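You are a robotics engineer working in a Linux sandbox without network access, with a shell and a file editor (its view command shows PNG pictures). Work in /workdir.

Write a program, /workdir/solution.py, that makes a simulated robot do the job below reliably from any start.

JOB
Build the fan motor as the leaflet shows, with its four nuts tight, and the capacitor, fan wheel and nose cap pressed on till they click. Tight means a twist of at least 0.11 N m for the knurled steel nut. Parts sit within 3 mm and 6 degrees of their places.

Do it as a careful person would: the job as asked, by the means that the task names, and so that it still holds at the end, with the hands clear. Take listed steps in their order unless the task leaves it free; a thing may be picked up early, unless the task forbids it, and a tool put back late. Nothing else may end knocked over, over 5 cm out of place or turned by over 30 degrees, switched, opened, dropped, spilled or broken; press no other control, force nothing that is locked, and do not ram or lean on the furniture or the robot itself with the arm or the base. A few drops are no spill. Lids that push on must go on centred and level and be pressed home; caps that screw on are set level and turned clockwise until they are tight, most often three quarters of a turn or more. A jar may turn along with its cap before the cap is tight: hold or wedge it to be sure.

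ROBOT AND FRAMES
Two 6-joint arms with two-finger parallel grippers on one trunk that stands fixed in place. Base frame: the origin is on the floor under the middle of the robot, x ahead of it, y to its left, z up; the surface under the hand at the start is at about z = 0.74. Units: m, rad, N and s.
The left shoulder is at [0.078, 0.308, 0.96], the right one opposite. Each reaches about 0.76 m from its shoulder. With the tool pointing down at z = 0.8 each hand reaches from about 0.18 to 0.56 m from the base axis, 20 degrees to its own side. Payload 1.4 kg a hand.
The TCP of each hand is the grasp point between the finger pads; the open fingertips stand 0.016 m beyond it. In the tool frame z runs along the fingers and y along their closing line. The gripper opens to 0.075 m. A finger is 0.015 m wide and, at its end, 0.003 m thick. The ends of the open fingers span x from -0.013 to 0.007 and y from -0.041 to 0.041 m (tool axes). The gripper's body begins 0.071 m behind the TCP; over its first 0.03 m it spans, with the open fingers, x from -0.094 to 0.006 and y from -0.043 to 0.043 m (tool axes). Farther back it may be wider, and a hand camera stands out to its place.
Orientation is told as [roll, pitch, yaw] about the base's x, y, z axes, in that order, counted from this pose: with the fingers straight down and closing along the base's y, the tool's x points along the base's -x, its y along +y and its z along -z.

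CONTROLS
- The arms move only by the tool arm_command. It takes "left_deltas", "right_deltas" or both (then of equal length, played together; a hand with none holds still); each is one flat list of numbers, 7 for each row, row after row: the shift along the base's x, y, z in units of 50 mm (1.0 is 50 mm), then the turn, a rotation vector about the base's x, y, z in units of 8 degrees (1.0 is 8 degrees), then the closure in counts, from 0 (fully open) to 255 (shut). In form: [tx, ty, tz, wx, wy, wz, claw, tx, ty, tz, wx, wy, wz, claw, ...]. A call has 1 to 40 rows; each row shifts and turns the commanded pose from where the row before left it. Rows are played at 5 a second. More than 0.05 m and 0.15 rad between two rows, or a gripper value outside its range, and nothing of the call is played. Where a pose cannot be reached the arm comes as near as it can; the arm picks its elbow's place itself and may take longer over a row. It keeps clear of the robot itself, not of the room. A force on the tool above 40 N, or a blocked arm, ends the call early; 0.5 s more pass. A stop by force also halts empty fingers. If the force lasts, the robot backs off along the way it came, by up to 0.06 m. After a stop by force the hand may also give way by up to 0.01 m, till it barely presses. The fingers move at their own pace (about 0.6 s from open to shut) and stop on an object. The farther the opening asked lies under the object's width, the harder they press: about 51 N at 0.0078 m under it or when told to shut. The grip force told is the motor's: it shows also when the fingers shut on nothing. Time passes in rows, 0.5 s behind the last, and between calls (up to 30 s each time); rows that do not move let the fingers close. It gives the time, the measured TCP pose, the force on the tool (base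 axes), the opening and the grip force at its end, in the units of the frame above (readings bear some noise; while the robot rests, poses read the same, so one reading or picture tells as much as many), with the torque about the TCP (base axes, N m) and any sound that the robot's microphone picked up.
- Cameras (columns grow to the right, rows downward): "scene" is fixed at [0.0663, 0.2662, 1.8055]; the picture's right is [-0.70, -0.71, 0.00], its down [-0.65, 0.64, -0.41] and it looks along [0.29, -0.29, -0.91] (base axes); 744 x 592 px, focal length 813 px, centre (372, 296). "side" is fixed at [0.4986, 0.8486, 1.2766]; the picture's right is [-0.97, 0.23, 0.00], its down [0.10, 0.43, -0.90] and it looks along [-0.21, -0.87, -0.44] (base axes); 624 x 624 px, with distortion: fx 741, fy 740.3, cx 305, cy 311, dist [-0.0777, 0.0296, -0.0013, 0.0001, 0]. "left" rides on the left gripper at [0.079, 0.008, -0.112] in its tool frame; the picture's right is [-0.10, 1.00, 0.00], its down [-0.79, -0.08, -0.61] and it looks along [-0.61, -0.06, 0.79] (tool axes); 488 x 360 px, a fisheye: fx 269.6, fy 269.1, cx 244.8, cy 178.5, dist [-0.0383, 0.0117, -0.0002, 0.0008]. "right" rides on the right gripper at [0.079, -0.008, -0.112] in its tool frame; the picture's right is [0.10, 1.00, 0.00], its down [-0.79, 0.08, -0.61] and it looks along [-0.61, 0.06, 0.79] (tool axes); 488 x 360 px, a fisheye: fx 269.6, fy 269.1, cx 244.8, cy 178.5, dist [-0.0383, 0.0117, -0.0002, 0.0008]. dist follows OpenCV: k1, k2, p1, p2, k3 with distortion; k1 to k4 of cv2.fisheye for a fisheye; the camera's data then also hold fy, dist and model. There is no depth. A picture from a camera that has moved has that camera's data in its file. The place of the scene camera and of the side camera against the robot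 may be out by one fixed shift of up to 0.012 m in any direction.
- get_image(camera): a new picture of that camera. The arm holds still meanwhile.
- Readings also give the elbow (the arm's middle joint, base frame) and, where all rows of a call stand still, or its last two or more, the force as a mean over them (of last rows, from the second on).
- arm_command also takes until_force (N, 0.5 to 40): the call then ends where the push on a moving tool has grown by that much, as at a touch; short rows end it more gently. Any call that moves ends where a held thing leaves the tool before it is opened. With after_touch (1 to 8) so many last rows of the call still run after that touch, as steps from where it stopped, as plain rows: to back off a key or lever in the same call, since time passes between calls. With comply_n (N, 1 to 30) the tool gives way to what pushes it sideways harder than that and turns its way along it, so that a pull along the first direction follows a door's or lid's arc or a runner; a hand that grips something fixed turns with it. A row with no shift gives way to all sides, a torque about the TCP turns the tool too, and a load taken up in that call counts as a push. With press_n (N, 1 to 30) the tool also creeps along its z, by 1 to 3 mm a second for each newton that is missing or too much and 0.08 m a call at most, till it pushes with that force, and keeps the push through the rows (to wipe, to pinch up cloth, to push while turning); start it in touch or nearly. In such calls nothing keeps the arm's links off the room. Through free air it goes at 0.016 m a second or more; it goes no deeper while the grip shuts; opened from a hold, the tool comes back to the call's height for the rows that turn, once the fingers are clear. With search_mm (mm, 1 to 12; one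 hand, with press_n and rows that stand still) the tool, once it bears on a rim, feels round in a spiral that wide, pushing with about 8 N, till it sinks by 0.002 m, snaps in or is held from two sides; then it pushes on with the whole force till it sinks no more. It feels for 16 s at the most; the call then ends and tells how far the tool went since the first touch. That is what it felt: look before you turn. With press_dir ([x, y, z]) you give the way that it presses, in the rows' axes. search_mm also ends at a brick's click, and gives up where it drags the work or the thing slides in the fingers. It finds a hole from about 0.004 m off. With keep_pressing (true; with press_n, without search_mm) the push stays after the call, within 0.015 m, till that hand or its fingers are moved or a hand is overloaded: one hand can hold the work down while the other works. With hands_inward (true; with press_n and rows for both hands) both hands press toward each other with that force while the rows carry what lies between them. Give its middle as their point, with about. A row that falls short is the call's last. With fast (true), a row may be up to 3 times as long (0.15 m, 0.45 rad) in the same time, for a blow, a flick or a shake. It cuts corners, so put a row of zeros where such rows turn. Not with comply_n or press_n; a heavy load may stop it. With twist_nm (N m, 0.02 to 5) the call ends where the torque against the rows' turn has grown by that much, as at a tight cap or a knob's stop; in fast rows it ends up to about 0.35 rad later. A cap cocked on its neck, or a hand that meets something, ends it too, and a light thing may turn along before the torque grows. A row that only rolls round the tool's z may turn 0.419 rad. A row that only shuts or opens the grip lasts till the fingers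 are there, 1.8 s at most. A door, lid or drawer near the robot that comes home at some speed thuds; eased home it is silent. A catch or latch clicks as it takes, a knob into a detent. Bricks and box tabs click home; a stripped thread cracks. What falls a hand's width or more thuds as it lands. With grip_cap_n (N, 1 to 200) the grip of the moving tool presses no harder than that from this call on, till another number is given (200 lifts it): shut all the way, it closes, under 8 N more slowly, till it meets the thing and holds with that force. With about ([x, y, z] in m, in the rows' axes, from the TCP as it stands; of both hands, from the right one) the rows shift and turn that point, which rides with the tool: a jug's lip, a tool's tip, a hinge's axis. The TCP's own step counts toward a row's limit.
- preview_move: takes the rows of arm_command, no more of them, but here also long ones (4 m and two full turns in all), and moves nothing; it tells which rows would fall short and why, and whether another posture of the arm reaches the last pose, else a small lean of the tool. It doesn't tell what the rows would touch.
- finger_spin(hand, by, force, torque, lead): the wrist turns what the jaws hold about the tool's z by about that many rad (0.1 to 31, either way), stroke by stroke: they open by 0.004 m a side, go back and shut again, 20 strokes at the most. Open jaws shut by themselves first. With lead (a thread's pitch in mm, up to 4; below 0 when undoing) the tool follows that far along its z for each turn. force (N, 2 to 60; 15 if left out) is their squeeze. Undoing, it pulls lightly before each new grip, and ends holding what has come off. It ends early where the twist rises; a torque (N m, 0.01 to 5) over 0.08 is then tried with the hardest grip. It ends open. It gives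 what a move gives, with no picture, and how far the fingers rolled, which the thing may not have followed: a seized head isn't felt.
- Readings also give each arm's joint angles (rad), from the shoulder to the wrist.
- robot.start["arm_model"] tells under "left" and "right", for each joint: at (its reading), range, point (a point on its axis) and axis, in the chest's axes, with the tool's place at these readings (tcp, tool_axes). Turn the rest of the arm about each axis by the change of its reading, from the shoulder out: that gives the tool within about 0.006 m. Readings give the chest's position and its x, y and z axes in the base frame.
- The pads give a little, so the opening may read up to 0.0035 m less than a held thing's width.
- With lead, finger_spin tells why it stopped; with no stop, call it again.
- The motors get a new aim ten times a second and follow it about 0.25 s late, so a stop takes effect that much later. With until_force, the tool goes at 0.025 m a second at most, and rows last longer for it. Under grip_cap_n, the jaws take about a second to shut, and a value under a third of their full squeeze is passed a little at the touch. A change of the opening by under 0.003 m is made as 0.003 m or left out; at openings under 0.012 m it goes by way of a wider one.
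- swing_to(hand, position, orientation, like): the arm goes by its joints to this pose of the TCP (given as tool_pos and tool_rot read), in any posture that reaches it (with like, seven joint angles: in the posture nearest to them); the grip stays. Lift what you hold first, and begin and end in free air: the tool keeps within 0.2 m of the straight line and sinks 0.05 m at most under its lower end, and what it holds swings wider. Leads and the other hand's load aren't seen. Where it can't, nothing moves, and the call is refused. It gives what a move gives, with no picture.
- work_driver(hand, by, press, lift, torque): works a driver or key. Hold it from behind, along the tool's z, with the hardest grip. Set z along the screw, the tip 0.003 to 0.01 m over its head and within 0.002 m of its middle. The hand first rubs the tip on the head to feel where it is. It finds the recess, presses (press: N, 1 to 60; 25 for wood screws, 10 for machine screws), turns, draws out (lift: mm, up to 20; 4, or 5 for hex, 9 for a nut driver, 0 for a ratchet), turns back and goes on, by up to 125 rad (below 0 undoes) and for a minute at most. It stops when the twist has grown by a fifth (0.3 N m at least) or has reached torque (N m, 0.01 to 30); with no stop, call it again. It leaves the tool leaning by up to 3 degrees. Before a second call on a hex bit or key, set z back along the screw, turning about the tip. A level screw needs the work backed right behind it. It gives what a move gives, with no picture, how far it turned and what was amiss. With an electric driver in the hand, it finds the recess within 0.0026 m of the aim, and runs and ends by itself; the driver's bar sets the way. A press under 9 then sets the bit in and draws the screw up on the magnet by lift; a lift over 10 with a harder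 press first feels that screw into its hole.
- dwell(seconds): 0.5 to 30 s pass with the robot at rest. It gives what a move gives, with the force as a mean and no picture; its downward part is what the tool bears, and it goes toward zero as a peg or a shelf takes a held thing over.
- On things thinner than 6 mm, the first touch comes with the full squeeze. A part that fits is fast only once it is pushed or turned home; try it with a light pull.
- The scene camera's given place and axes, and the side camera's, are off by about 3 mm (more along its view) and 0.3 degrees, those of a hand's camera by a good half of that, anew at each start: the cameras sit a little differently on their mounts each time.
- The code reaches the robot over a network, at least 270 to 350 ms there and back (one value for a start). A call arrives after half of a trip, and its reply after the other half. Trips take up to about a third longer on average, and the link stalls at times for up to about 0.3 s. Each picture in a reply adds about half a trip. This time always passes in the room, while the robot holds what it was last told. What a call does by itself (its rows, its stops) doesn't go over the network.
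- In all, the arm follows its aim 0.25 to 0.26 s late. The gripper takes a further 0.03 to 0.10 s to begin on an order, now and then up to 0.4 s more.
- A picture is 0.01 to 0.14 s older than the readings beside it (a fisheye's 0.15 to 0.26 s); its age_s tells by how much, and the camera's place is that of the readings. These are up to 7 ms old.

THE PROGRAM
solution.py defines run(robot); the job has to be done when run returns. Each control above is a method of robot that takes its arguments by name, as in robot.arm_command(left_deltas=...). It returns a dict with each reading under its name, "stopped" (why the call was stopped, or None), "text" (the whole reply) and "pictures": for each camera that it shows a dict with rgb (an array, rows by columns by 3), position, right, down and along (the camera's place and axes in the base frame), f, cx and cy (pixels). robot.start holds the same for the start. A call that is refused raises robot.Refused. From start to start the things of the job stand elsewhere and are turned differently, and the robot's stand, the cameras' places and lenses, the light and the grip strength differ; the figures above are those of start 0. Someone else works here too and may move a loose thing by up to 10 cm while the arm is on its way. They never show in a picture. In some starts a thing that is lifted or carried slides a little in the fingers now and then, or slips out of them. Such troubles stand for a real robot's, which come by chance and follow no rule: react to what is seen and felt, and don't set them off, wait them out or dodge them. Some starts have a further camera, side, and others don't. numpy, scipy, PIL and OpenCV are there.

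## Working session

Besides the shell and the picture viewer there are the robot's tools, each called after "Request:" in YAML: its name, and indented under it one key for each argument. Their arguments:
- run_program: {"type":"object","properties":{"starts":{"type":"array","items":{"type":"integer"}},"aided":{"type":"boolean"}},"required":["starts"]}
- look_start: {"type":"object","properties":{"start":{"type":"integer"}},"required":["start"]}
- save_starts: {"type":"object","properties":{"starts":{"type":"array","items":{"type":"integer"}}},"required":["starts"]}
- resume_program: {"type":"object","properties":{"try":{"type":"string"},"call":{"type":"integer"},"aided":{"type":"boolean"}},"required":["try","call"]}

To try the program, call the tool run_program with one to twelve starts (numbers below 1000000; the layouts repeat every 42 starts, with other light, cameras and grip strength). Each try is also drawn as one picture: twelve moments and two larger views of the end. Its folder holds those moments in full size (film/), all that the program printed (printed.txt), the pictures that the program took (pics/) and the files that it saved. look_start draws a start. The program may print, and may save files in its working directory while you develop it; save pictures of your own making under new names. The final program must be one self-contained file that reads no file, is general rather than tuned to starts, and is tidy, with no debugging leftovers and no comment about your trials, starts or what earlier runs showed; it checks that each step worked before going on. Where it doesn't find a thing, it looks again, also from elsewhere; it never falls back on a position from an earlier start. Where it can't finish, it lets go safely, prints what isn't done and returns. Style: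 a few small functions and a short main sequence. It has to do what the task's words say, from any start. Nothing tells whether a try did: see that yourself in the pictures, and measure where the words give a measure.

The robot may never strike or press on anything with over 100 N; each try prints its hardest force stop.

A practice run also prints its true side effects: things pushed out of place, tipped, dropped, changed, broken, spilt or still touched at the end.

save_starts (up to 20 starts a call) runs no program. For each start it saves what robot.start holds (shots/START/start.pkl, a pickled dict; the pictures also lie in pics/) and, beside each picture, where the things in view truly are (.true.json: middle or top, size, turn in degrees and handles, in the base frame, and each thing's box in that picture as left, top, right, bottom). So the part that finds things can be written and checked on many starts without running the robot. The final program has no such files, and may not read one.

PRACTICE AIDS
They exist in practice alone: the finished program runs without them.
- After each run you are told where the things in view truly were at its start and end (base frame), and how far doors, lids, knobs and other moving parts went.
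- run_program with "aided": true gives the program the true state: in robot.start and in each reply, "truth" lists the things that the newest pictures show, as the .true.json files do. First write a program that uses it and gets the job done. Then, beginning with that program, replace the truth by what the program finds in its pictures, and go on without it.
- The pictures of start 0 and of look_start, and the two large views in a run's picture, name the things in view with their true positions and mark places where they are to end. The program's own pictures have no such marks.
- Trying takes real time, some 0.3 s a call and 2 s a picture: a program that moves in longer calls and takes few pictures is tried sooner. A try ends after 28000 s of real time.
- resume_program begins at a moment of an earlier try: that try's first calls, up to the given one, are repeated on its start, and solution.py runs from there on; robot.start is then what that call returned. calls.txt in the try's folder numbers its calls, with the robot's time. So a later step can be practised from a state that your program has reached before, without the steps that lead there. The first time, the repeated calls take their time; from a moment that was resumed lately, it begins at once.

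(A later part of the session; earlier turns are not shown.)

```bash
cd /workdir && sed -n '/===== 02/,/no felt/p' runs/038_start114/log.txt | cut -c1-220 | head -110
```

```text
===== 02ring
MOVE seat 11.1 felt ring at [-10.0, 140.0, 10.0] tilt 0 yaw 0 right head -44 lean -25 q [0.6, 1.2, -0.7, 1.1, 0.4, 1.4] -> right head 135 lean -25 q [0.9, 0.8, 0.1, 0.8, -0.4, -1.5] 
   cross ends [9.8 5.8] margin 1.9 top 0.166
   look q 0.66 n 470 [-0.5, 1.8, 0.2, 0.5, -0.1, 0.2]
  refit felt ring q 0.78 n 88 [-0.0, -0.1, 0.0, -0.0, -0.0, 0.4]
  other   own 0.70
   settle [-1.1, 0.4, -0.9] lead [ 0.  -0.1  0.5 -0.5  0.4  0.2]
   look q 0.62 n 435 [0.5, -0.1, 0.7, 0.1, -0.0, 0.0]
  refit felt ring q 0.83 n 97 [0.1, -0.2, 0.0, -0.0, 0.0, -0.3]
   settle [-0.2, -0.5, 0.5] lead [-0.  -0.4  1.  -0.8  0.4  0.2]
  gap 27.9 force 5.5
   look q 0.59 n 422 [0.4, 0.1, 0.4, 0.1, 0.0, -0.1]
  refit felt ring q 0.67 n 90 [1.1, -0.7, 0.8, -1.0, -1.0, -0.1]
  hold off plan [-0.9, 0.2, -1.8, -0.0, -1.4, 0.1]
   look q 0.66 n 500 [-0.2, -0.2, 0.4, 0.0, -0.1, -0.1]
  watch firm 0.64 n 89 [0.0, 0.1, -0.0, -0.0, -0.0, -0.0] slid 0.63 [0.1, -0.0, -0.5, -2.6, -2.6, -0.8]
   cross ends [5.2 7.1] margin 1.9 top 0.165
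   look q 0.57 n 831 [-0.2, 2.5, -0.7, 0.0, -0.2, 0.1]
   motor q 0.49 n 444 [-0.3, 0.2, -0.0, 0.0, 0.0, -0.1] [0.3, -0.2, 0.0, -0.0, 0.0, 0.2]
  watch firm 0.49 n 87 [0.1, 0.1, 0.1, 0.0, 0.0, -0.0] slid 0.52 [0.1, 0.2, 1.2, 0.4, 0.4, 0.7]
   look q 0.56 n 880 [-0.3, -0.2, -0.5, -0.1, 0.1, 0.0]
   motor q 0.51 n 560 [-0.0, 0.1, -0.0, -0.0, 0.0, 0.1] [-0.0, 0.0, -0.0, -0.0, 0.0, 0.1]
  watch firm 0.58 n 88 [0.1, -0.0, 0.1, 0.0, 0.1, -0.0] slid 0.63 [0.1, 0.1, 0.5, 1.5, 1.5, -0.1]
   settle [0.3, 0.4, 0.9] lead [-0.1  0.   0.3 -0.4 -0.2 -0.2]
   look q 0.55 n 890 [0.6, 0.6, -0.3, -0.0, -0.1, -0.0]
   motor q 0.49 n 591 [0.1, 0.2, -0.0, -0.0, 0.0, 0.1] [-0.1, 0.1, -0.0, -0.0, 0.0, 0.2]
  watch firm 0.59 n 88 [0.1, 0.1, 0.1, 0.0, 0.1, 0.0] slid 0.64 [0.1, 0.2, 1.2, 2.7, 2.7, 1.2]
   settle [-0.9, -0.3, 0.9] lead [-0.1  0.2 -0.3  0.1 -0.4  0. ]
  hover [0. 0.] [0.9, 0.3, 10.1, -0.0, 0.0, 0.2]
  sink to 3.0 [2.2, -0.4, 4.2, -0.4, -0.3, 0.2] [-2.9 -3.2  3.4]
  sink to 3.0 [2.1, -0.3, 4.3, -0.4, -0.3, 0.2] [0.5 0.  3.1]
   look q 0.56 n 899 [0.4, -1.0, -0.1, -0.0, -0.0, -0.1]
   motor q 0.51 n 599 [-0.1, -0.0, -0.0, 0.0, -0.0, 0.1] [0.0, 0.3, -0.0, -0.0, 0.0, 0.3]
  watch firm 0.58 n 88 [-0.2, -0.3, 0.1, 0.0, -0.0, 0.0] slid 0.65 [-0.4, -0.1, 0.4, 5.1, 5.2, 0.0]
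   look q 0.53 n 949 [-0.5, 1.0, 0.4, -0.0, 0.1, 0.1]
   motor q 0.49 n 603 [0.2, 0.1, 0.0, 0.0, -0.0, -0.1] [-0.1, 0.3, -0.0, -0.0, 0.0, 0.4]
  seated q 0.79 n 78 lift 3.6 [0.9, -0.1, 3.6, 0.1, 0.5, 0.0] [0.84]
TROUBLE the felt ring is stuck above its seat call 117
CHECKPOINT trouble117 call 117 t 300.7 real 755 cpu 129
MOVE seat 18.5 felt ring at [0.0, 0.0, 24.0] tilt 0 yaw -179 left head 45 lean -25 q [-0.6, 1.3, -0.8, 1.3, -0.4, -1.3] -> left head 45 lean -25 q [-0.6, 1.3, -0.8, 1.3, -0.4, -1.3] 
   cross ends [ 4.8 20. ] margin 2.0 top 0.248
   cross ends [20.  5.] margin 1.0 top 0.248
   look q 0.55 n 905 [2.9, -4.0, 1.3, -0.2, -0.2, -0.0]
  refit felt ring q 0.72 n 92 [1.2, -0.1, -0.0, -0.0, 0.0, 0.1]
  other   own 0.65
   settle [0.6, -0.4, 0.7] lead [-0.   0.3 -0.3 -0.  -0.1 -0.1]
   look q 0.54 n 910 [0.1, -1.3, 0.1, 0.1, -0.0, -0.2]
  refit felt ring q 0.71 n 102 [0.1, 0.0, -0.0, 0.0, 0.0, 0.3]
   settle [-0.3, 0.2, -0.5] lead [-0.   0.5 -0.5  0.3 -0.1 -0.2]
  gap 27.7 force 9.7
   look q 0.52 n 932 [0.4, -0.5, -0.1, 0.1, -0.1, 0.0]
  refit felt ring q 0.56 n 92 [-0.1, -0.4, -1.0, -0.3, 0.3, 0.1]
  hold off plan [-0.2, -0.2, 1.5, 0.1, 0.4, -0.2]
TROUBLE the left arm stopped in row 1 (left hand): the held thing left the tool; the commanded pose is now the measured one call 131
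CHECKPOINT trouble131 call 131 t 362.2 real 850 cpu 164
   cross ends [5.4 4.9] margin 1.9 top 0.079
   look q 0.58 n 890 [0.9, -1.1, 0.2, -0.1, -0.1, -0.0]
   motor q 0.52 n 533 [0.2, -0.1, -0.0, 0.0, -0.0, 0.1] [0.1, 0.4, -0.0, -0.0, 0.0, 0.3]
  watch firm 0.43 n 93 [0.3, -0.1, -0.0, -0.0, 0.0, 0.0] slid 0.52 [0.1, 0.3, -3.8, -0.5, 0.5, 0.1]
   settle [-0.7, 0.5, 0.4] lead [ 0.   0.2 -0.1  0.   0.2  0.1]
   cross ends [ 6.1 20. ] margin -2.5 top -1.000
   cross ends [20. 20.] margin 2.0 top 0.247
   look q 0.56 n 899 [0.3, -0.1, -0.0, 0.2, -0.3, -0.2]
   cross ends [20. 20.] margin 2.0 top 0.180
   look q 0.59 n 946 [-1.6, 0.5, -0.4, -0.1, -0.0, -0.0]
  again none q 0.59
   cross ends [20. 20.] margin 2.0 top 0.248
   cross ends [20. 20.] margin 2.0 top 0.250
   look q 0.70 n 447 [-1.0, 0.2, 0.9, 0.1, 0.2, -0.1]
   cross ends [17.6 20. ] margin 2.0 top 0.180
   look q 0.64 n 551 [0.7, 0.0, -0.3, -0.2, -0.2, -0.1]
   cross ends [20. 20.] margin 2.0 top 0.180
   look q 0.61 n 550 [0.1, -0.6, -0.2, -0.0, -0.2, 0.1]
   cross ends [20. 20.] margin 2.0 top 0.180
   look q 0.67 n 712 [0.2, -0.1, 0.1, 0.1, -0.2, -0.1]
   cross ends [20. 20.] margin 2.0 top 0.180
   look q 0.64 n 719 [-2.0, -1.7, -0.4, -0.1, -0.0, -0.3]
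   cross ends [20. 20.] margin 2.0 top 0.249
   cross ends [20. 20.] margin 2.0 top 0.247
   look q 0.58 n 1008 [0.1, -0.2, -0.0, 0.1, -0.2, -0.2]
   cross ends [20. 20.] margin 2.0 top 0.180
   look q 0.53 n 945 [-0.9, 1.0, 0.1, 0.0, -0.2, 0.1]
   cross ends [20. 20.] margin 2.0 top 0.248
   cross ends [20. 20.] margin 2.0 top 0.252
   look q 0.71 n 278 [-1.5, -1.7, 0.3, -0.2, -0.1, -0.1]
   cross ends [20. 20.] margin 2.0 top 0.180
   look q 0.84 n 113 [-0.7, -0.2, 0.7, -0.1, 0.1, -0.0]
   cross ends [20. 20.] margin 2.0 top 0.249
   cross ends [20. 20.] margin 2.0 top 0.247
   look q 0.62 n 289 [0.3, -2.8, -1.8, -0.1, -0.1, -0.4]
   cross ends [20. 20.] margin 2.0 top 0.180
   look q 0.93 n 115 [0.1, 0.1, -0.2, -0.1, 0.1, 0.2]
   cross ends [20. 20.] margin 2.0 top 0.180
   look q 0.92 n 87 [0.3, 0.1, 0.1, 0.0, -0.1, -0.1]
  ends nut 0.60 43.1 | 0.46 36.7 |
  ends nut 0.50 31.2 | 0.45 32.8 |
  ends nut 0.47 23.1 | 0.39 20.2 |
  ends nut 0.52 37.0 | 0.42 28.1 |
  ends nut 0.37 11.8 | 0.32 9.0 |
  ends nut 0.36 9.8 | 0.21 2.4 |
  found bearing plate at [60.0, -171.0, 11.0] tilt 1 yaw 0 q 0.51
  found fan wheel at [10.0, -308.0, 20.0] tilt 1 yaw 0 q 0.68
  found core at [45.0, 250.0, 18.0] tilt 0 yaw 0 q 0.74
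  found red collar at [-11.0, 86.0, 7.0] tilt 0 yaw 0 q 0.71
  found sleeve at [-110.0, 249.0, 9.0] tilt 0 yaw 0 q 0.70
  found sleeve at [-119.0, 54.0, 9.0] tilt 0 yaw 0 q 0.65
  found sleeve at [-161.0, 35.0, 9.0] tilt 0 yaw 0 q 0.61
  found sleeve at [48.0, 334.0, 9.0] tilt 0 yaw 0 q 0.60
  found nut at [-149.0, -339.0, 9.0] tilt 0 yaw 0 q 0.60
  found rotor at [-162.0, 183.0, 33.0] tilt 0 yaw 0 q 0.62
```

```bash
cd /workdir && ls runs/038_start124 | head -40; cat tools.py | head -80
```

```text
calls.txt
ck_00bush.pkl
ck_fail.pkl
ck_survey101.pkl
ck_survey127.pkl
ck_survey153.pkl
ck_survey230.pkl
ck_survey256.pkl
ck_survey28.pkl
ck_survey282.pkl
ck_survey308.pkl
ck_survey336.pkl
ck_survey362.pkl
ck_survey388.pkl
ck_survey414.pkl
ck_survey442.pkl
ck_survey468.pkl
ck_survey494.pkl
ck_survey520.pkl
ck_survey548.pkl
ck_survey574.pkl
ck_survey600.pkl
ck_survey626.pkl
ck_survey654.pkl
ck_survey680.pkl
ck_survey706.pkl
ck_survey732.pkl
ck_survey760.pkl
ck_survey786.pkl
ck_survey812.pkl
ck_trouble195.pkl
ck_trouble308.pkl
ck_trouble414.pkl
ck_trouble520.pkl
ck_trouble626.pkl
ck_trouble732.pkl
film
film.png
log.txt
pics
class R: start=None; Refused=Exception
def fake(s,found=True):
    cell=load(R,'runs/027_start0/ck_survey28.pkl'); d=bench_of(s)-bench_of(0)
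    for a in cell.arms: a.stand=frame(-d)@a.stand; a.adopt(a.errors,a.doubt)
    nose=[p for p in cell.parts if p.kind is NOSE]; cell.parts=[]
    f=glob.glob(f'runs/027_start{s}/ck_survey2*.pkl')
    if f and found: cell.parts=load(R,f[0]).parts; return cell
    if found and os.path.exists(f'v/found{s}.pkl'):
        cell.parts=[Part(KINDS[n],p) for n,p in pickle.load(open(f'v/found{s}.pkl','rb'))]; return cell
    late=[]
    for t in truth(s%42):
        k=[k for n,k in NAMES.items() if n in t['name']][0]; p=np.array(t['centre'])-bench_of(s); tilt,yaw=t['tilt'],t['yaw']
        if tilt>30: late.append((k,p,tilt,yaw,t))
        else: cell.parts.append(Part(k,true_pose(k,p,tilt,yaw,t)))
    rng=np.random.default_rng(s)
    for k,p,tilt,yaw,t in late:
        W=Obstacles(cell.bodies()[1:]); c=[true_pose(k,p,tilt,y,t) for y in rng.uniform(0,360,30)]
        if k is CAPACITOR and abs(tilt-90)>5: c=[true_pose(k,p,tilt,y,t) for y in (0,180)]; c=[max(c,key=lambda q:q[0,2]*np.sign(90-tilt))]
        if k is NUT: c=[true_pose(k,p,tilt,yaw,t)]
        cell.parts.append(Part(k,max(c,key=lambda q:min(W.gaps_to(Obstacles([(k.solids,np.eye(4))]),q).min(),.003))))
    W=Obstacles(cell.bodies()[1:]+[(BENCH[2:],np.eye(4))])
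    while True:
        q=frame((rng.uniform(-.17,.09),rng.uniform(-.35,.35),0))
        if W.gaps_to(Obstacles([(NOSE.solids,np.eye(4))]),q).min()>.015: break
    cell.parts.append(Part(NOSE,q))
    return cell
def true_pose(k,p,tilt,yaw,t):
    R_=frame(turn=Z*(yaw+90)*DEG)@frame(turn=X*tilt*DEG)
    if tilt>30: R_=frame(turn=Z*(yaw+LIE.get(k,0))*DEG)@frame(turn=X*tilt*DEG)
    lo,hi=k.corners[:,2].min(),k.corners[:,2].max()
    pose=frame(p)@R_@frame(-Z*(lo+hi)/2)
    if k in (FELT,PLATE): return STANDS[k]
    return pose
LIE={CAPACITOR:-90}
import json
from PIL import Image
def pic(path):
    d=json.load(open(path+'.json')); d['rgb']=np.array(Image.open(path+'.png').convert('RGB')); return d
def kept(path):
    out=[]
    for lens,pose,rid in pickle.load(open(path,'rb')):
        lens=dict(lens); lens['rgb']=cv2.imdecode(lens['rgb'],1)
        out.append(View(lens,pose,[(s_,r) for (s_,_),r in zip(hand(.0752),rid)]))
    return out
def names(cell,part):
    out=[('bench%d'%k,[s],np.eye(4)) for k,s in enumerate(BENCH)]+[('motor',*b) for b in cell.built()]+[(p.kind.name,*p.body) for p in cell.loose() if p is not part]+[('trunk',TRUNK,cell.arms[0].base)]
    return [(n,Obstacles([(s,p)])) for n,s,p in out]
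def why(cell,kind,at=None,lim=.004):
    part=min([p for p in cell.loose() if p.kind is kind],key=lambda p:size(p.middle[:2]*1000-at) if at else 0); print(pose_txt(part), 'x-axis z %.2f'%part.pose[2,0], 'low %.1f'%(carry(part.pose,kind.corners)[:,2].min()*1000))
    picks,widths=grasps(kind,part.pose); N=names(cell,part); itself=Obstacles([part.body])
    for T,w in list(zip(picks,widths))[::1]:
        c=[round(float(strain(a,T)+strain(a,raised(T,.03))),1) for a in cell.arms]
        if min(c)==np.inf: continue
        H=swept_hand(w-MM,w+TO_TAKE); g=sorted((min(o.gaps_to(H,cell.arms[0].above(T,h)).min() for h in (0,.012,.025,.04,.06)),n) for n,o in N)[:3]
        if g[0][0]>-lim: print(tool_txt(cell.arms[int(np.argmin(c))],T).split(' q')[0],c,['%s %.1f'%(n,x*1000) for x,n in g if x<.005],'self %.1f'%(itself.gaps_to(swept_hand(w+TO_TAKE,w+TO_TAKE),T).min()*1000))
def judge(s,parts):
    T=true_parts(s); out=[]
    for kind in STEPS:
        P=[p for p in parts if p.kind is kind]; txt='-'*(len(kind.seats)-len(P))
        for part in P:
            c=carry(part.pose,Z*kind.height/2); d,tilt=min([(size(c-p),tl) for k,p,tl,_ in T if k is kind] or [(0,0)])
            e=np.arccos(np.clip(part.pose[2,2],-1,1))/DEG
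            txt+=' %d'%(part.quality*100)+('(%.0fmm,%d/%d)'%(d*1000,e,tilt) if d>(.015 if kind is FAN else .0025) or abs(e-tilt)>8 else '')
        out.append(kind.name.split()[-1][:4]+':'+txt)
    return ' '.join(out)
import re
def first(pat): return sorted(glob.glob(pat),key=lambda x:int(re.findall(r'(\d+)\.pkl',x)[0]))[0]
CASES=[('031',s) for s in (0,1,2,3,4,5,8,9,10,11,12,13)]+[('old',s) for s in SURVEYS]
def case(run,s):
    if run=='old': vs,arms=survey(s); foot=arms[0][0]
    else: vs=kept(first(f'runs/{run}_start{s}/views_*.pkl')); foot=load(R,first(f'runs/{run}_start{s}/ck_survey*.pkl')).arms[0].base
    return vs,[(BENCH,np.eye(4)),(BASE,np.eye(4)),(TRUNK,foot)]
def pic_of(run,s,call):
    d=f'runs/{run}_start{s}'; calls=[int(l.split()[0]) for l in open(d+'/calls.txt') if 'get_image' in l]
    fs=sorted([f[:-4] for f in glob.glob(d+'/pics/*.png') if not os.path.basename(f).startswith('000')],key=lambda f:int(os.path.basename(f).split('_')[0]))
    k=max(i for i,c in enumerate(calls) if c<=call); return fs[k]
def shots(run,s):
    out=[]
    with open(f'runs/{run}_start{s}/poses.pkl','rb') as f:
        while True:
```

View /workdir/runs/038_start124/s_01capacitor.jpg

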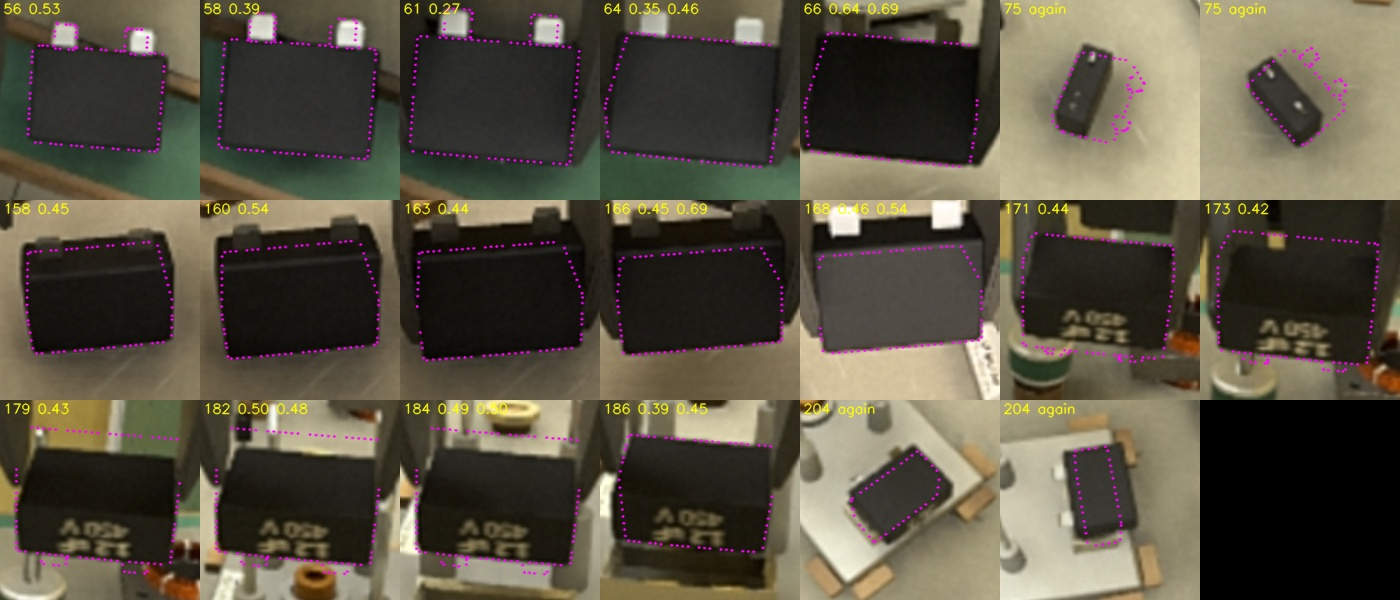

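```bash
cd /workdir && grep -c DISPLACE runs/038_*/log.txt; for s in 91 99 109; do echo "#### $s"; sed -n '/DISPLACE/,$p' runs/038_start$s/log.txt | grep -v "look q\|cross ends\|CHECKP" | cut -c1-200 | head -75; done
```

```text
runs/038_start102/log.txt:0
runs/038_start103/log.txt:0
runs/038_start109/log.txt:1
runs/038_start112/log.txt:1
runs/038_start114/log.txt:0
runs/038_start115/log.txt:0
runs/038_start116/log.txt:1
runs/038_start119/log.txt:1
runs/038_start120/log.txt:0
runs/038_start124/log.txt:0
runs/038_start91/log.txt:1
runs/038_start99/log.txt:1
#### 91
DISPLACE
MOVE seat 4.5 bearing plate at [-1.0, -0.0, 74.0] tilt 0 yaw 0 right head 45 lean 20 q [0.5, 0.4, 0.4, 0.5, 0.1, -0.3] -> right head 45 lean 20 q [0.5, 0.4, 0.4, 0.5, 0.1, -0.3] 
  refit bearing plate q 0.50 n 242 [0.1, 0.0, -0.0, -0.0, -0.1, -1.4]
   settle [-0.6, -0.0, -0.1] lead [ 0.1  0.1  0.1 -0.1 -0.4  0.5]
  refit bearing plate q 0.57 n 246 [0.2, 0.1, -0.0, -0.0, 0.0, 0.2]
   settle [0.3, 0.5, 0.7] lead [ 0.2  0.2 -0.1 -0.2 -0.5  0.5]
  gap 20.6 force 58.2
  refit bearing plate q 0.64 n 230 [-0.3, -0.1, 0.5, -0.1, 0.2, -0.0]
  hold off plan [-0.7, 0.2, -1.1, -0.1, 0.1, -0.1]
   settle [0.6, 0.6, 0.9] lead [-0.1 -0.7  0.1 -2.5  0.4 -0.2]
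===== 15wheel
MOVE seat 1.3 fan wheel at [10.0, -309.0, 19.0] tilt 0 yaw 0 right head 0 lean 20 q [-0.4, 0.4, 0.5, 0.3, 0.2, -0.4] -> right head 0 lean 20 q [0.5, 0.3, 0.3, 0.7, -0.1, 0.5] 
  refit fan wheel q 0.68 n 283 [0.3, -0.1, -0.3, -0.6, 0.1, -0.0]
  other   own 0.65
   settle [-0.4, 0.4, -0.2] lead [ 0.   0.2 -0.2 -0.1 -0.2  0.2]
  refit fan wheel q 0.65 n 303 [-0.1, 0.1, -0.1, -0.1, 0.0, -0.0]
   settle [-0.5, -0.7, -0.2] lead [-0.   0.2 -0.  -0.2 -0.3  0. ]
  gap 30.7 force 59.0
  refit fan wheel q 0.69 n 293 [0.7, 0.2, -0.3, -0.2, -0.4, -0.1]
  hold off plan [-0.1, 0.2, 0.5, 0.1, -0.5, -0.1]
  watch firm 0.68 n 293 [0.0, 0.0, -0.0, 0.0, -0.1, -0.0] slid 0.69 [0.1, 0.0, -0.1, -0.0, -0.1, -0.0]
   motor q 0.21 n 506 [0.4, 0.1, 0.0, -0.0, 0.0, 0.2] [-0.8, -0.3, -0.0, 0.0, -0.0, 0.1]
   motor far q 0.56 [11.1, -4.1, 3.7, -1.2, -4.4, 8.3]
   motor far q 0.55 [11.2, -4.1, 3.5, -1.2, -4.4, 8.2]
   motor far q 0.55 [11.3, -4.1, 3.5, -1.2, -4.5, 8.2]
TROUBLE the motor has left its jig call 733
  watch firm 0.70 n 294 [0.0, 0.0, -0.0, -0.0, 0.0, 0.0] slid 0.70 [0.0, 0.0, -0.1, -0.0, -0.0, 0.0]
   settle [0.7, 0.6, -0.8] lead [ 0.  -0.   0.1 -0.4  0.1 -0. ]
MOVE seat 5.2 bearing plate at [5.0, -3.0, 77.0] tilt 4 yaw 8 right head 53 lean 20 q [0.5, 0.4, 0.4, 0.5, 0.1, -0.4] -> right head 53 lean 20 q [0.5, 0.4, 0.4, 0.5, 0.1, -0.4] 
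  refit bearing plate q 0.51 n 241 [0.4, 0.3, 0.1, 0.0, -0.0, -1.0]
   settle [-0.5, 0.7, 1.4] lead [ 0.1  0.1  0.2 -0.4 -0.3  0. ]
  refit bearing plate q 0.53 n 248 [-0.0, -0.2, 0.0, 0.0, -0.0, 0.0]
   settle [0.6, 0.9, 0.1] lead [ 0.1  0.1  0.1 -0.4 -0.3  0.2]
  gap 20.6 force 58.9
  refit bearing plate q 0.63 n 231 [-0.0, 0.4, 1.6, 0.0, 0.1, 0.0]
  hold off plan [-1.9, -0.2, -1.1, 0.0, -0.1, 0.3]
   settle [0.1, -0.6, 0.1] lead [ 0.1 -0.3 -0.5 -1.8 -0.2 -0. ]
  sink to 2.0 [1.3, 0.0, 5.9, -0.1, -0.3, -0.3] [2.9 1.2 3.2]
  rubbed      [1.9, 0.1, 5.8, 0.2, -0.4, -0.1] [2.3 1.5 2.7]
  rubbed      [1.8, 1.0, 5.4, 0.1, -0.6, -0.0] [2.2 0.2 3.6]
  sink to -2.0 [1.5, 0.9, 4.5, 0.1, -0.6, -0.0] [1.  0.4 9.9]
  rubbed      [1.9, 0.9, 4.7, 0.3, -0.6, 0.1] [ 1.5  0.4 10. ]
  rubbed      [2.3, 0.8, 4.6, 0.3, -0.4, 0.1] [1.1 1.1 8.9]
   motor q 0.21 n 908 [-0.5, -0.4, -0.0, 0.0, 0.0, -0.0] [0.0, 0.0, 0.0, 0.0, 0.0, 0.0]
   motor far q 0.48 [3.2, -0.3, 4.8, -2.2, -4.2, 0.1]
   motor far q 0.48 [3.2, -0.3, 5.1, -2.1, -4.3, 0.1]
   motor far q 0.49 [3.1, -0.2, 5.2, -2.1, -4.3, 0.0]
TROUBLE the motor has left its jig call 769
MOVE seat 5.2 bearing plate at [-2.0, 2.0, 79.0] tilt 4 yaw 0 left head -44 lean 25 q [-0.9, 0.8, -0.4, 0.7, 0.0, -0.1] -> left head -44 lean 25 q [-0.9, 0.8, -0.4, 0.7, 0.0, -0.1] 
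  refit bearing plate q 0.45 n 239 [-0.1, 0.3, 0.0, -0.1, -0.0, 0.1]
   settle [-0.0, -0.9, -1.1] lead [ 0.   0.   0.3 -0.5  0.   0. ]
  refit bearing plate q 0.53 n 245 [0.5, -0.3, 0.0, -0.0, 0.0, -0.4]
   settle [0.2, -0.1, -0.5] lead [ 0.   0.3 -0.1 -0.3 -0.1  0.2]
  gap 20.3 force 59.2
  refit bearing plate q 0.56 n 230 [-0.4, 0.4, 0.4, 0.3, 0.3, 0.1]
  hold off plan [0.4, 0.1, -0.1, 0.1, 0.6, 0.1]
   settle [4.4, -5.5, 2.7] lead [ 0.  -1.   0.1 -2.5 -0.1  0.1]
  sink to 2.0 [-4.5, 5.0, 7.3, 0.6, 0.7, 0.1] [-1.8  2.  -0.7]
  rubbed      [-1.7, 2.2, 7.4, 0.1, 0.2, -0.2] [ 5.7 -7.3  1.5]
  rubbed      [-1.1, -0.1, 7.1, -0.3, 0.1, -0.4] [ 5.  -6.   1.5]
  sink to -2.0 [-0.9, 0.3, 6.2, -0.4, 0.0, -0.4] [ 4.6 -5.5  4.4]
  rubbed      [-0.9, 0.1, 6.1, -0.5, -0.2, -0.2] [ 4.4 -3.6  5. ]
  rubbed      [-0.3, 0.1, 6.3, -0.5, -0.0, -0.2] [ 5.5 -5.   4.3]
   motor q 0.37 n 895 [-0.0, 0.0, 0.0, -0.0, 0.0, -0.5] [0.0, 0.0, 0.0, 0.0, 0.0, 0.0]
   motor far q 0.48 [-1.6, 1.6, 6.5, -0.6, -0.4, -1.0]
   motor far q 0.48 [-1.6, 1.7, 6.6, -0.5, -0.4, -0.9]
   motor far q 0.47 [-1.7, 1.7, 6.7, -0.5, -0.3, -1.0]
  again fan wheel at [10.0, -310.0, 19.0] tilt 0 yaw 0 q 0.70
MOVE seat 1.7 fan wheel at [10.0, -310.0, 19.0] tilt 0 yaw 0 right head -59 lean 20 q [-0.3, 0.5, 0.5, 0.4, -0.2, 0.7] -> right head 59 lean 20 q [0.5, 0.3, 0.3, 0.7, 0.2, -0.5] 
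  refit fan wheel q 0.76 n 271 [0.7, 0.5, -0.2, -0.6, -0.3, 0.1]
  other   own 0.73
   settle [0.7, 0.8, 0.3] lead [ 0.   0.2  0.  -0.3 -0.3  0.3]
  refit fan wheel q 0.74 n 299 [-0.2, -0.8, -0.1, 0.1, -0.2, -0.1]
   settle [0.1, 0.5, -0.5] lead [ 0.1  0.2 -0.1 -0.3 -0.3  0.2]
  gap 30.7 force 59.1
#### 99
DISPLACE
MOVE seat 4.6 bearing plate at [-1.0, 1.0, 74.0] tilt 0 yaw 0 right head 44 lean 20 q [0.4, 0.6, -0.0, 0.6, 0.2, -0.3] -> right head 44 lean 20 q [0.4, 0.6, -0.0, 0.6, 0.2, -0.3] 
  refit bearing plate q 0.52 n 242 [-0.1, -0.0, -0.0, -0.0, -0.0, -0.7]
   settle [0.8, -0.3, 0.3] lead [-0.   0.1  0.  -0.2 -0.1  0.1]
  refit bearing plate q 0.59 n 252 [0.1, -0.1, -0.0, -0.0, 0.0, -0.1]
   settle [0.6, 0.1, -0.2] lead [ 0.   0.2 -0.  -0.3 -0.3  0.2]
  gap 20.3 force 60.0
  refit bearing plate q 0.63 n 239 [-0.3, -0.2, -0.2, -0.6, 0.7, -0.1]
  hold off plan [0.0, 0.0, 0.4, 0.0, 0.9, 0.3]
   settle [9.4, 0.9, 3.7] lead [-0.2 -0.8 -0.3 -2.5 -1.6 -2.5]
===== 15wheel
MOVE seat 1.2 fan wheel at [10.0, -309.0, 19.0] tilt 0 yaw 0 right head 0 lean 20 q [-0.3, 0.7, 0.1, 0.4, 0.1, -0.2] -> right head 0 lean 20 q [0.4, 0.6, -0.1, 0.7, -0.1, 0.5] 
  refit fan wheel q 0.69 n 276 [0.4, -0.2, -0.2, -0.6, -0.3, 0.2]
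  other   own 0.67
   settle [0.3, -0.8, -0.6] lead [ 0.1  0.2 -0.1 -0.1 -0.3  0.1]
  refit fan wheel q 0.67 n 289 [-0.3, 0.4, -0.1, -0.2, 0.1, -0.1]
   settle [-0.2, -0.6, -0.3] lead [ 0.1  0.1  0.1 -0.3 -0.4  0.1]
  gap 30.8 force 60.0
  refit fan wheel q 0.66 n 300 [0.8, 0.1, -0.4, -0.1, -0.1, 0.1]
  hold off plan [-0.5, 0.1, 0.9, 0.1, -0.3, -0.1]
  watch firm 0.66 n 301 [0.0, -0.0, -0.1, -0.0, -0.1, -0.1] slid 0.67 [0.1, -0.0, -0.2, -0.0, -0.2, -0.1]
   motor q 0.26 n 486 [-0.2, 0.2, -0.0, -0.0, -0.0, 0.4] [-0.8, 0.9, -0.0, 0.0, -0.0, -0.3]
   motor far q 0.51 [-5.1, 2.4, 3.4, 2.6, 0.1, 4.0]
   motor far q 0.51 [-5.1, 2.5, 3.6, 2.6, 0.0, 4.0]
   motor far q 0.52 [-5.2, 2.5, 3.7, 2.6, 0.1, 4.1]
TROUBLE the motor has left its jig call 729
  watch firm 0.67 n 300 [0.0, 0.0, -0.0, -0.0, -0.1, -0.0] slid 0.67 [0.0, 0.0, -0.1, -0.0, -0.1, -0.0]
   settle [0.1, -0.0, -0.7] lead [-0.   0.1  0.1 -0.3  0.2 -0.2]
MOVE seat 4.7 bearing plate at [-5.0, -1.0, 77.0] tilt 2 yaw 4 right head 49 lean 20 q [0.4, 0.6, -0.0, 0.6, 0.2, -0.4] -> right head 49 lean 20 q [0.4, 0.6, -0.0, 0.6, 0.2, -0.4] 
  refit bearing plate q 0.52 n 245 [0.1, 0.1, -0.0, -0.0, 0.0, 1.2]
   settle [0.4, 0.1, 0.1] lead [-0.1  0.   0.3 -0.4  0.2 -0.3]
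  refit bearing plate q 0.53 n 256 [-0.0, -0.2, 0.0, -0.0, 0.0, 0.2]
   settle [1.2, 0.3, 1.4] lead [-0.1  0.2 -0.1 -0.1  0.3 -0.3]
  gap 20.7 force 59.9
  refit bearing plate q 0.61 n 243 [-0.3, -0.3, 0.4, -0.4, 0.5, -0.3]
  hold off plan [-1.1, 0.2, -1.5, 0.0, 0.7, 0.4]
   settle [3.2, 1.5, 1.8] lead [ 0.1 -0.8 -0.1 -2.3  0.   0.3]
  sink to 2.0 [-0.9, -0.1, 5.8, 0.0, -0.1, -0.5] [ 2.4  0.  -1.1]
  rubbed      [-0.4, 0.5, 5.8, 0.3, -0.1, -0.4] [5.6 1.5 0.6]
  rubbed      [-0.1, 0.6, 5.6, 0.5, -0.3, -0.3] [ 5.5  1.3 -2.5]
  sink to -2.0 [0.1, 0.8, 4.6, 0.4, -0.2, -0.3] [-2.4 -1.7  1.1]
  rubbed      [0.3, 0.5, 4.1, 0.3, -0.2, -0.5] [3.9 1.2 4.5]
  rubbed      [0.2, 0.8, 4.1, 0.6, -0.1, -0.4] [4.5 0.8 5.2]
   motor q 0.36 n 912 [0.3, 0.1, -0.0, 0.0, 0.0, -0.2] [0.0, 0.0, 0.0, 0.0, 0.0, 0.0]
   motor far q 0.49 [-0.7, 1.6, 3.9, 2.3, 0.2, -0.2]
   motor far q 0.48 [-0.6, 1.8, 3.8, 2.5, 0.1, -0.1]
   motor far q 0.48 [-0.7, 1.7, 4.0, 2.4, 0.1, -0.2]
TROUBLE the motor has left its jig call 765
MOVE seat 4.6 bearing plate at [-1.0, -1.0, 78.0] tilt 2 yaw 0 right head 44 lean 20 q [0.4, 0.6, -0.0, 0.6, 0.2, -0.3] -> right head 44 lean 20 q [0.4, 0.6, -0.1, 0.6, 0.2, -0.3] 
  refit bearing plate q 0.52 n 248 [0.5, 0.2, 0.0, -0.0, -0.0, 1.0]
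   settle [-0.1, -0.9, -0.5] lead [-0.   0.3  0.  -0.3  0.2 -0.3]
  refit bearing plate q 0.52 n 250 [0.1, 0.0, -0.0, -0.0, 0.0, 0.0]
   settle [0.2, -0.0, 0.3] lead [ 0.   0.3 -0.  -0.3  0.1 -0.3]
  gap 20.3 force 60.6
  refit bearing plate q 0.58 n 237 [-0.1, -0.1, 0.1, -0.3, 0.0, -0.2]
  hold off plan [-0.1, 0.1, -0.4, 0.2, 0.3, 0.1]
   settle [2.3, 1.6, 2.6] lead [ 0.1 -0.6 -0.5 -1.5  0.1  0.1]
  sink to 2.0 [-1.3, -0.1, 6.9, -0.0, 0.4, -0.2] [ 4.5  1.  -1.9]
  rubbed      [-1.0, 0.2, 6.6, 0.0, 0.1, -0.2] [6.6 2.  0.6]
  rubbed      [-0.0, 1.1, 6.6, 0.3, -0.1, -0.1] [ 8.   2.4 -0.9]
  sink to -2.0 [-0.4, 1.3, 5.3, 0.4, -0.2, -0.2] [ 3.3 -0.1  4.8]
  rubbed      [0.0, 1.1, 5.1, 0.3, -0.0, -0.3] [-1.5 -1.5  3.5]
  rubbed      [-0.0, 1.3, 5.5, 0.3, -0.1, -0.2] [4.7 0.6 2.4]
   motor q 0.32 n 881 [0.4, 0.1, 0.0, -0.0, 0.0, -0.1] [0.0, 0.0, 0.0, 0.0, 0.0, 0.0]
   motor far q 0.46 [-1.2, 1.2, 4.1, 2.0, 0.9, 0.1]
   motor far q 0.46 [-1.2, 1.2, 4.1, 2.1, 0.8, 0.2]
   motor far q 0.46 [-1.2, 1.2, 4.0, 2.1, 0.8, 0.2]
TROUBLE the motor has left its jig call 794
MOVE seat 4.7 bearing plate at [-0.0, -1.0, 78.0] tilt 2 yaw 0 right head 45 lean 20 q [0.4, 0.6, -0.1, 0.6, 0.2, -0.3] -> right head 45 lean 20 q [0.4, 0.6, -0.1, 0.6, 0.2, -0.3] 
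  refit bearing plate q 0.52 n 244 [0.6, 0.2, 0.1, 0.0, -0.1, 0.7]
   settle [0.5, 0.5, 0.9] lead [-0.1  0.1  0.2 -0.2  0.2 -0.2]
  refit bearing plate q 0.56 n 247 [-0.0, -0.1, 0.0, 0.0, 0.0, -0.2]
   settle [0.5, 0.1, -0.6] lead [-0.   0.2  0.1 -0.2  0.1 -0. ]
  gap 20.3 force 60.0
  refit bearing plate q 0.61 n 236 [0.3, 0.3, 0.8, -0.1, -0.1, -0.0]
#### 109
DISPLACE
MOVE seat 4.7 bearing plate at [-0.0, -0.0, 74.0] tilt 0 yaw 0 right head 45 lean 25 q [0.5, 0.8, -0.4, 0.6, 0.1, -0.3] -> right head 45 lean 25 q [0.5, 0.8, -0.4, 0.6, 0.1, -0.3] 
  refit bearing plate q 0.56 n 236 [0.8, 0.6, -0.0, -0.0, 0.0, -1.4]
   settle [0.8, 0.5, -0.8] lead [-0.   0.1  0.2 -0.5 -0.2  0.1]
  refit bearing plate q 0.60 n 241 [-0.1, -0.1, 0.0, 0.0, -0.0, -0.2]
   settle [0.1, 0.3, -0.6] lead [-0.   0.2  0.1 -0.4 -0.1  0.1]
  gap 20.2 force 57.8
  refit bearing plate q 0.60 n 224 [-0.1, 0.0, 0.5, -0.1, 0.1, 0.1]
  hold off plan [-0.1, 0.1, 0.2, -0.1, 0.2, -0.2]
   settle [9.0, 2.0, 5.3] lead [-0.1 -0.9 -0.8 -2.5 -1.6 -2.3]
===== 15wheel
MOVE seat 1.5 fan wheel at [10.0, -309.0, 18.0] tilt 0 yaw 0 right head 0 lean 25 q [-0.2, 0.7, 0.0, 0.3, 0.1, -0.1] -> right head 0 lean 25 q [0.5, 0.8, -0.5, 0.8, -0.2, 0.5] 
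  refit fan wheel q 0.75 n 278 [-0.3, -0.8, -0.2, -0.1, -0.7, -0.3]
  other   own 0.72
   settle [0.3, -0.5, 0.3] lead [-0.   0.   0.2 -0.3 -0.2  0.1]
  refit fan wheel q 0.68 n 302 [0.0, -0.1, -0.1, 0.1, -0.0, -0.1]
   settle [0.3, 0.4, -0.2] lead [-0.   0.1  0.1 -0.3 -0.2  0.2]
  gap 30.8 force 57.6
  refit fan wheel q 0.67 n 287 [0.1, 0.1, -0.5, -0.1, 0.0, -0.3]
  hold off plan [0.0, 0.1, 0.8, 0.2, 0.1, 0.3]
  watch firm 0.64 n 291 [0.0, 0.0, -0.0, -0.0, -0.1, -0.0] slid 0.63 [0.1, 0.0, -0.1, -0.1, -0.1, -0.0]
   motor q 0.35 n 459 [0.3, -0.1, 0.0, 0.0, 0.0, -0.1] [-0.3, -0.4, 0.0, 0.0, -0.0, 0.6]
   motor far q 0.54 [-1.9, 0.5, 2.9, 2.3, 0.3, 1.5]
   motor far q 0.54 [-1.8, 0.5, 2.8, 2.3, 0.3, 1.5]
   motor far q 0.53 [-1.8, 0.5, 2.9, 2.3, 0.2, 1.5]
TROUBLE the motor has left its jig call 700
  watch firm 0.64 n 291 [-0.0, 0.0, -0.0, -0.1, -0.0, -0.0] slid 0.63 [0.0, 0.0, -0.1, -0.1, -0.0, -0.0]
   settle [1.0, -0.1, 0.4] lead [ 0.1  0.3 -0.2 -0.3  0.1 -0.1]
MOVE seat 4.8 bearing plate at [-1.0, -2.0, 77.0] tilt 2 yaw 1 right head 46 lean 25 q [0.4, 0.8, -0.4, 0.7, 0.2, -0.3] -> right head 46 lean 25 q [0.4, 0.8, -0.4, 0.7, 0.2, -0.3] 
  refit bearing plate q 0.51 n 239 [-0.0, 0.3, 0.1, 0.1, -0.0, 1.2]
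   settle [0.4, 0.7, 0.5] lead [-0.1  0.2  0.  -0.3  0.5 -0.2]
  refit bearing plate q 0.52 n 247 [-0.1, -0.1, 0.1, 0.0, 0.0, 0.1]
   settle [-0.2, 1.1, 0.2] lead [-0.   0.2 -0.1 -0.2  0.4 -0.2]
  gap 20.2 force 57.8
  refit bearing plate q 0.64 n 235 [-0.3, -0.3, 0.2, 0.1, -0.0, -0.3]
  hold off plan [-0.4, 0.2, -0.3, 0.1, -0.0, 0.3]
   settle [3.3, 2.2, 2.4] lead [ 0.  -0.9 -0.  -2.5  0.1 -0.4]
  sink to 2.0 [-1.4, -1.0, 6.8, 0.1, -0.1, -0.2] [7.3 4.  0.3]
  rubbed      [-1.5, 0.1, 6.8, 0.3, 0.0, -0.0] [ 4.8  1.9 -0.4]
  rubbed      [-0.6, 1.3, 6.9, 0.4, -0.3, 0.1] [ 9.5  4.1 -0.4]
  sink to -2.0 [1.6, 1.4, 5.4, 0.7, -0.5, -0.0] [3.7 1.9 1.7]
  rubbed      [3.0, 2.4, 4.2, 1.2, -0.8, 0.0] [9.4 2.  1.7]
  rubbed      [3.2, 2.4, 3.8, 1.2, -0.8, -0.1] [9.7 1.4 2.2]
   motor q 0.25 n 832 [-0.0, 0.0, -0.0, -0.0, 0.0, -0.2] [0.0, 0.0, 0.0, 0.0, 0.0, 0.0]
   motor far q 0.50 [-2.7, -1.6, 3.7, -0.7, 4.4, 1.1]
   motor far q 0.49 [-2.6, -1.5, 3.4, -0.8, 4.4, 1.1]
   motor far q 0.49 [-2.7, -1.6, 3.7, -0.8, 4.4, 1.0]
TROUBLE the motor has left its jig call 737
MOVE seat 5.1 bearing plate at [3.0, -1.0, 77.0] tilt 4 yaw 0 right head 45 lean 25 q [0.4, 0.9, -0.4, 0.7, 0.2, -0.3] -> right head 45 lean 25 q [0.4, 0.8, -0.4, 0.7, 0.2, -0.3] 
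  refit bearing plate q 0.55 n 235 [0.0, 0.3, -0.0, 0.0, 0.0, 0.0]
   settle [-0.2, 0.2, 0.4] lead [ 0.1  0.   0.1 -0.4  0.2  0.3]
  refit bearing plate q 0.55 n 244 [0.1, -0.1, 0.0, 0.0, -0.0, 0.0]
   settle [0.0, -0.8, -1.3] lead [ 0.1  0.1  0.1 -0.4  0.1  0.2]
  gap 20.2 force 57.9
  refit bearing plate q 0.63 n 223 [0.1, 0.2, -0.0, 0.1, -0.3, 0.1]
  hold off plan [1.0, 0.2, 1.0, 0.0, -0.1, -0.3]
   settle [5.8, 3.1, 3.6] lead [-0.  -0.7 -0.  -2.5  0.1  0.1]
  sink to 2.0 [-1.6, -1.0, 5.6, 0.2, 0.5, -0.1] [5.2 3.3 1.8]
  rubbed      [-1.2, 0.4, 5.6, 0.2, 0.1, -0.1] [4.8 1.9 0.2]
  rubbed      [0.7, 1.2, 5.6, 0.3, -0.2, -0.3] [7.  3.2 0.7]
  sink to -2.0 [0.7, 1.2, 4.6, 0.5, -0.5, -0.2] [-5.8 -2.6  1.6]
  rubbed      [1.3, 1.2, 4.5, 0.5, -0.5, -0.2] [5.7 1.8 4.4]
  rubbed      [2.1, 2.1, 5.0, 0.6, -0.8, -0.1] [4.9 1.4 3. ]
   motor q 0.29 n 843 [0.5, 0.3, 0.0, -0.0, -0.0, -0.0] [0.0, 0.0, 0.0, 0.0, 0.0, 0.0]
   motor far q 0.49 [-5.8, -3.1, 1.2, -2.8, 4.8, 0.1]
   motor far q 0.48 [-5.9, -3.2, 1.4, -2.8, 4.9, 0.1]
   motor far q 0.47 [-5.8, -3.2, 1.2, -2.8, 4.8, 0.0]
TROUBLE the motor has left its jig call 766
MOVE seat 5.0 bearing plate at [0.0, 0.0, 75.0] tilt 5 yaw 0 right head 44 lean 25 q [0.4, 0.8, -0.4, 0.7, 0.2, -0.2] -> right head 44 lean 25 q [0.4, 0.8, -0.4, 0.7, 0.2, -0.2] 
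  refit bearing plate q 0.52 n 231 [0.5, 0.4, 0.2, 0.2, -0.2, -0.4]
   settle [-1.2, 0.2, -2.6] lead [ 0.   0.   0.7 -0.9 -0.3  0.2]
  refit bearing plate q 0.58 n 243 [-0.3, -0.2, 0.1, 0.1, -0.1, -0.1]
   settle [-0.4, 0.4, -0.1] lead [ 0.1 -0.   0.8 -1.  -0.3  0.1]
  gap 20.2 force 57.8
  refit bearing plate q 0.60 n 214 [-0.1, -0.0, 1.3, 0.5, -0.5, -0.1]
```

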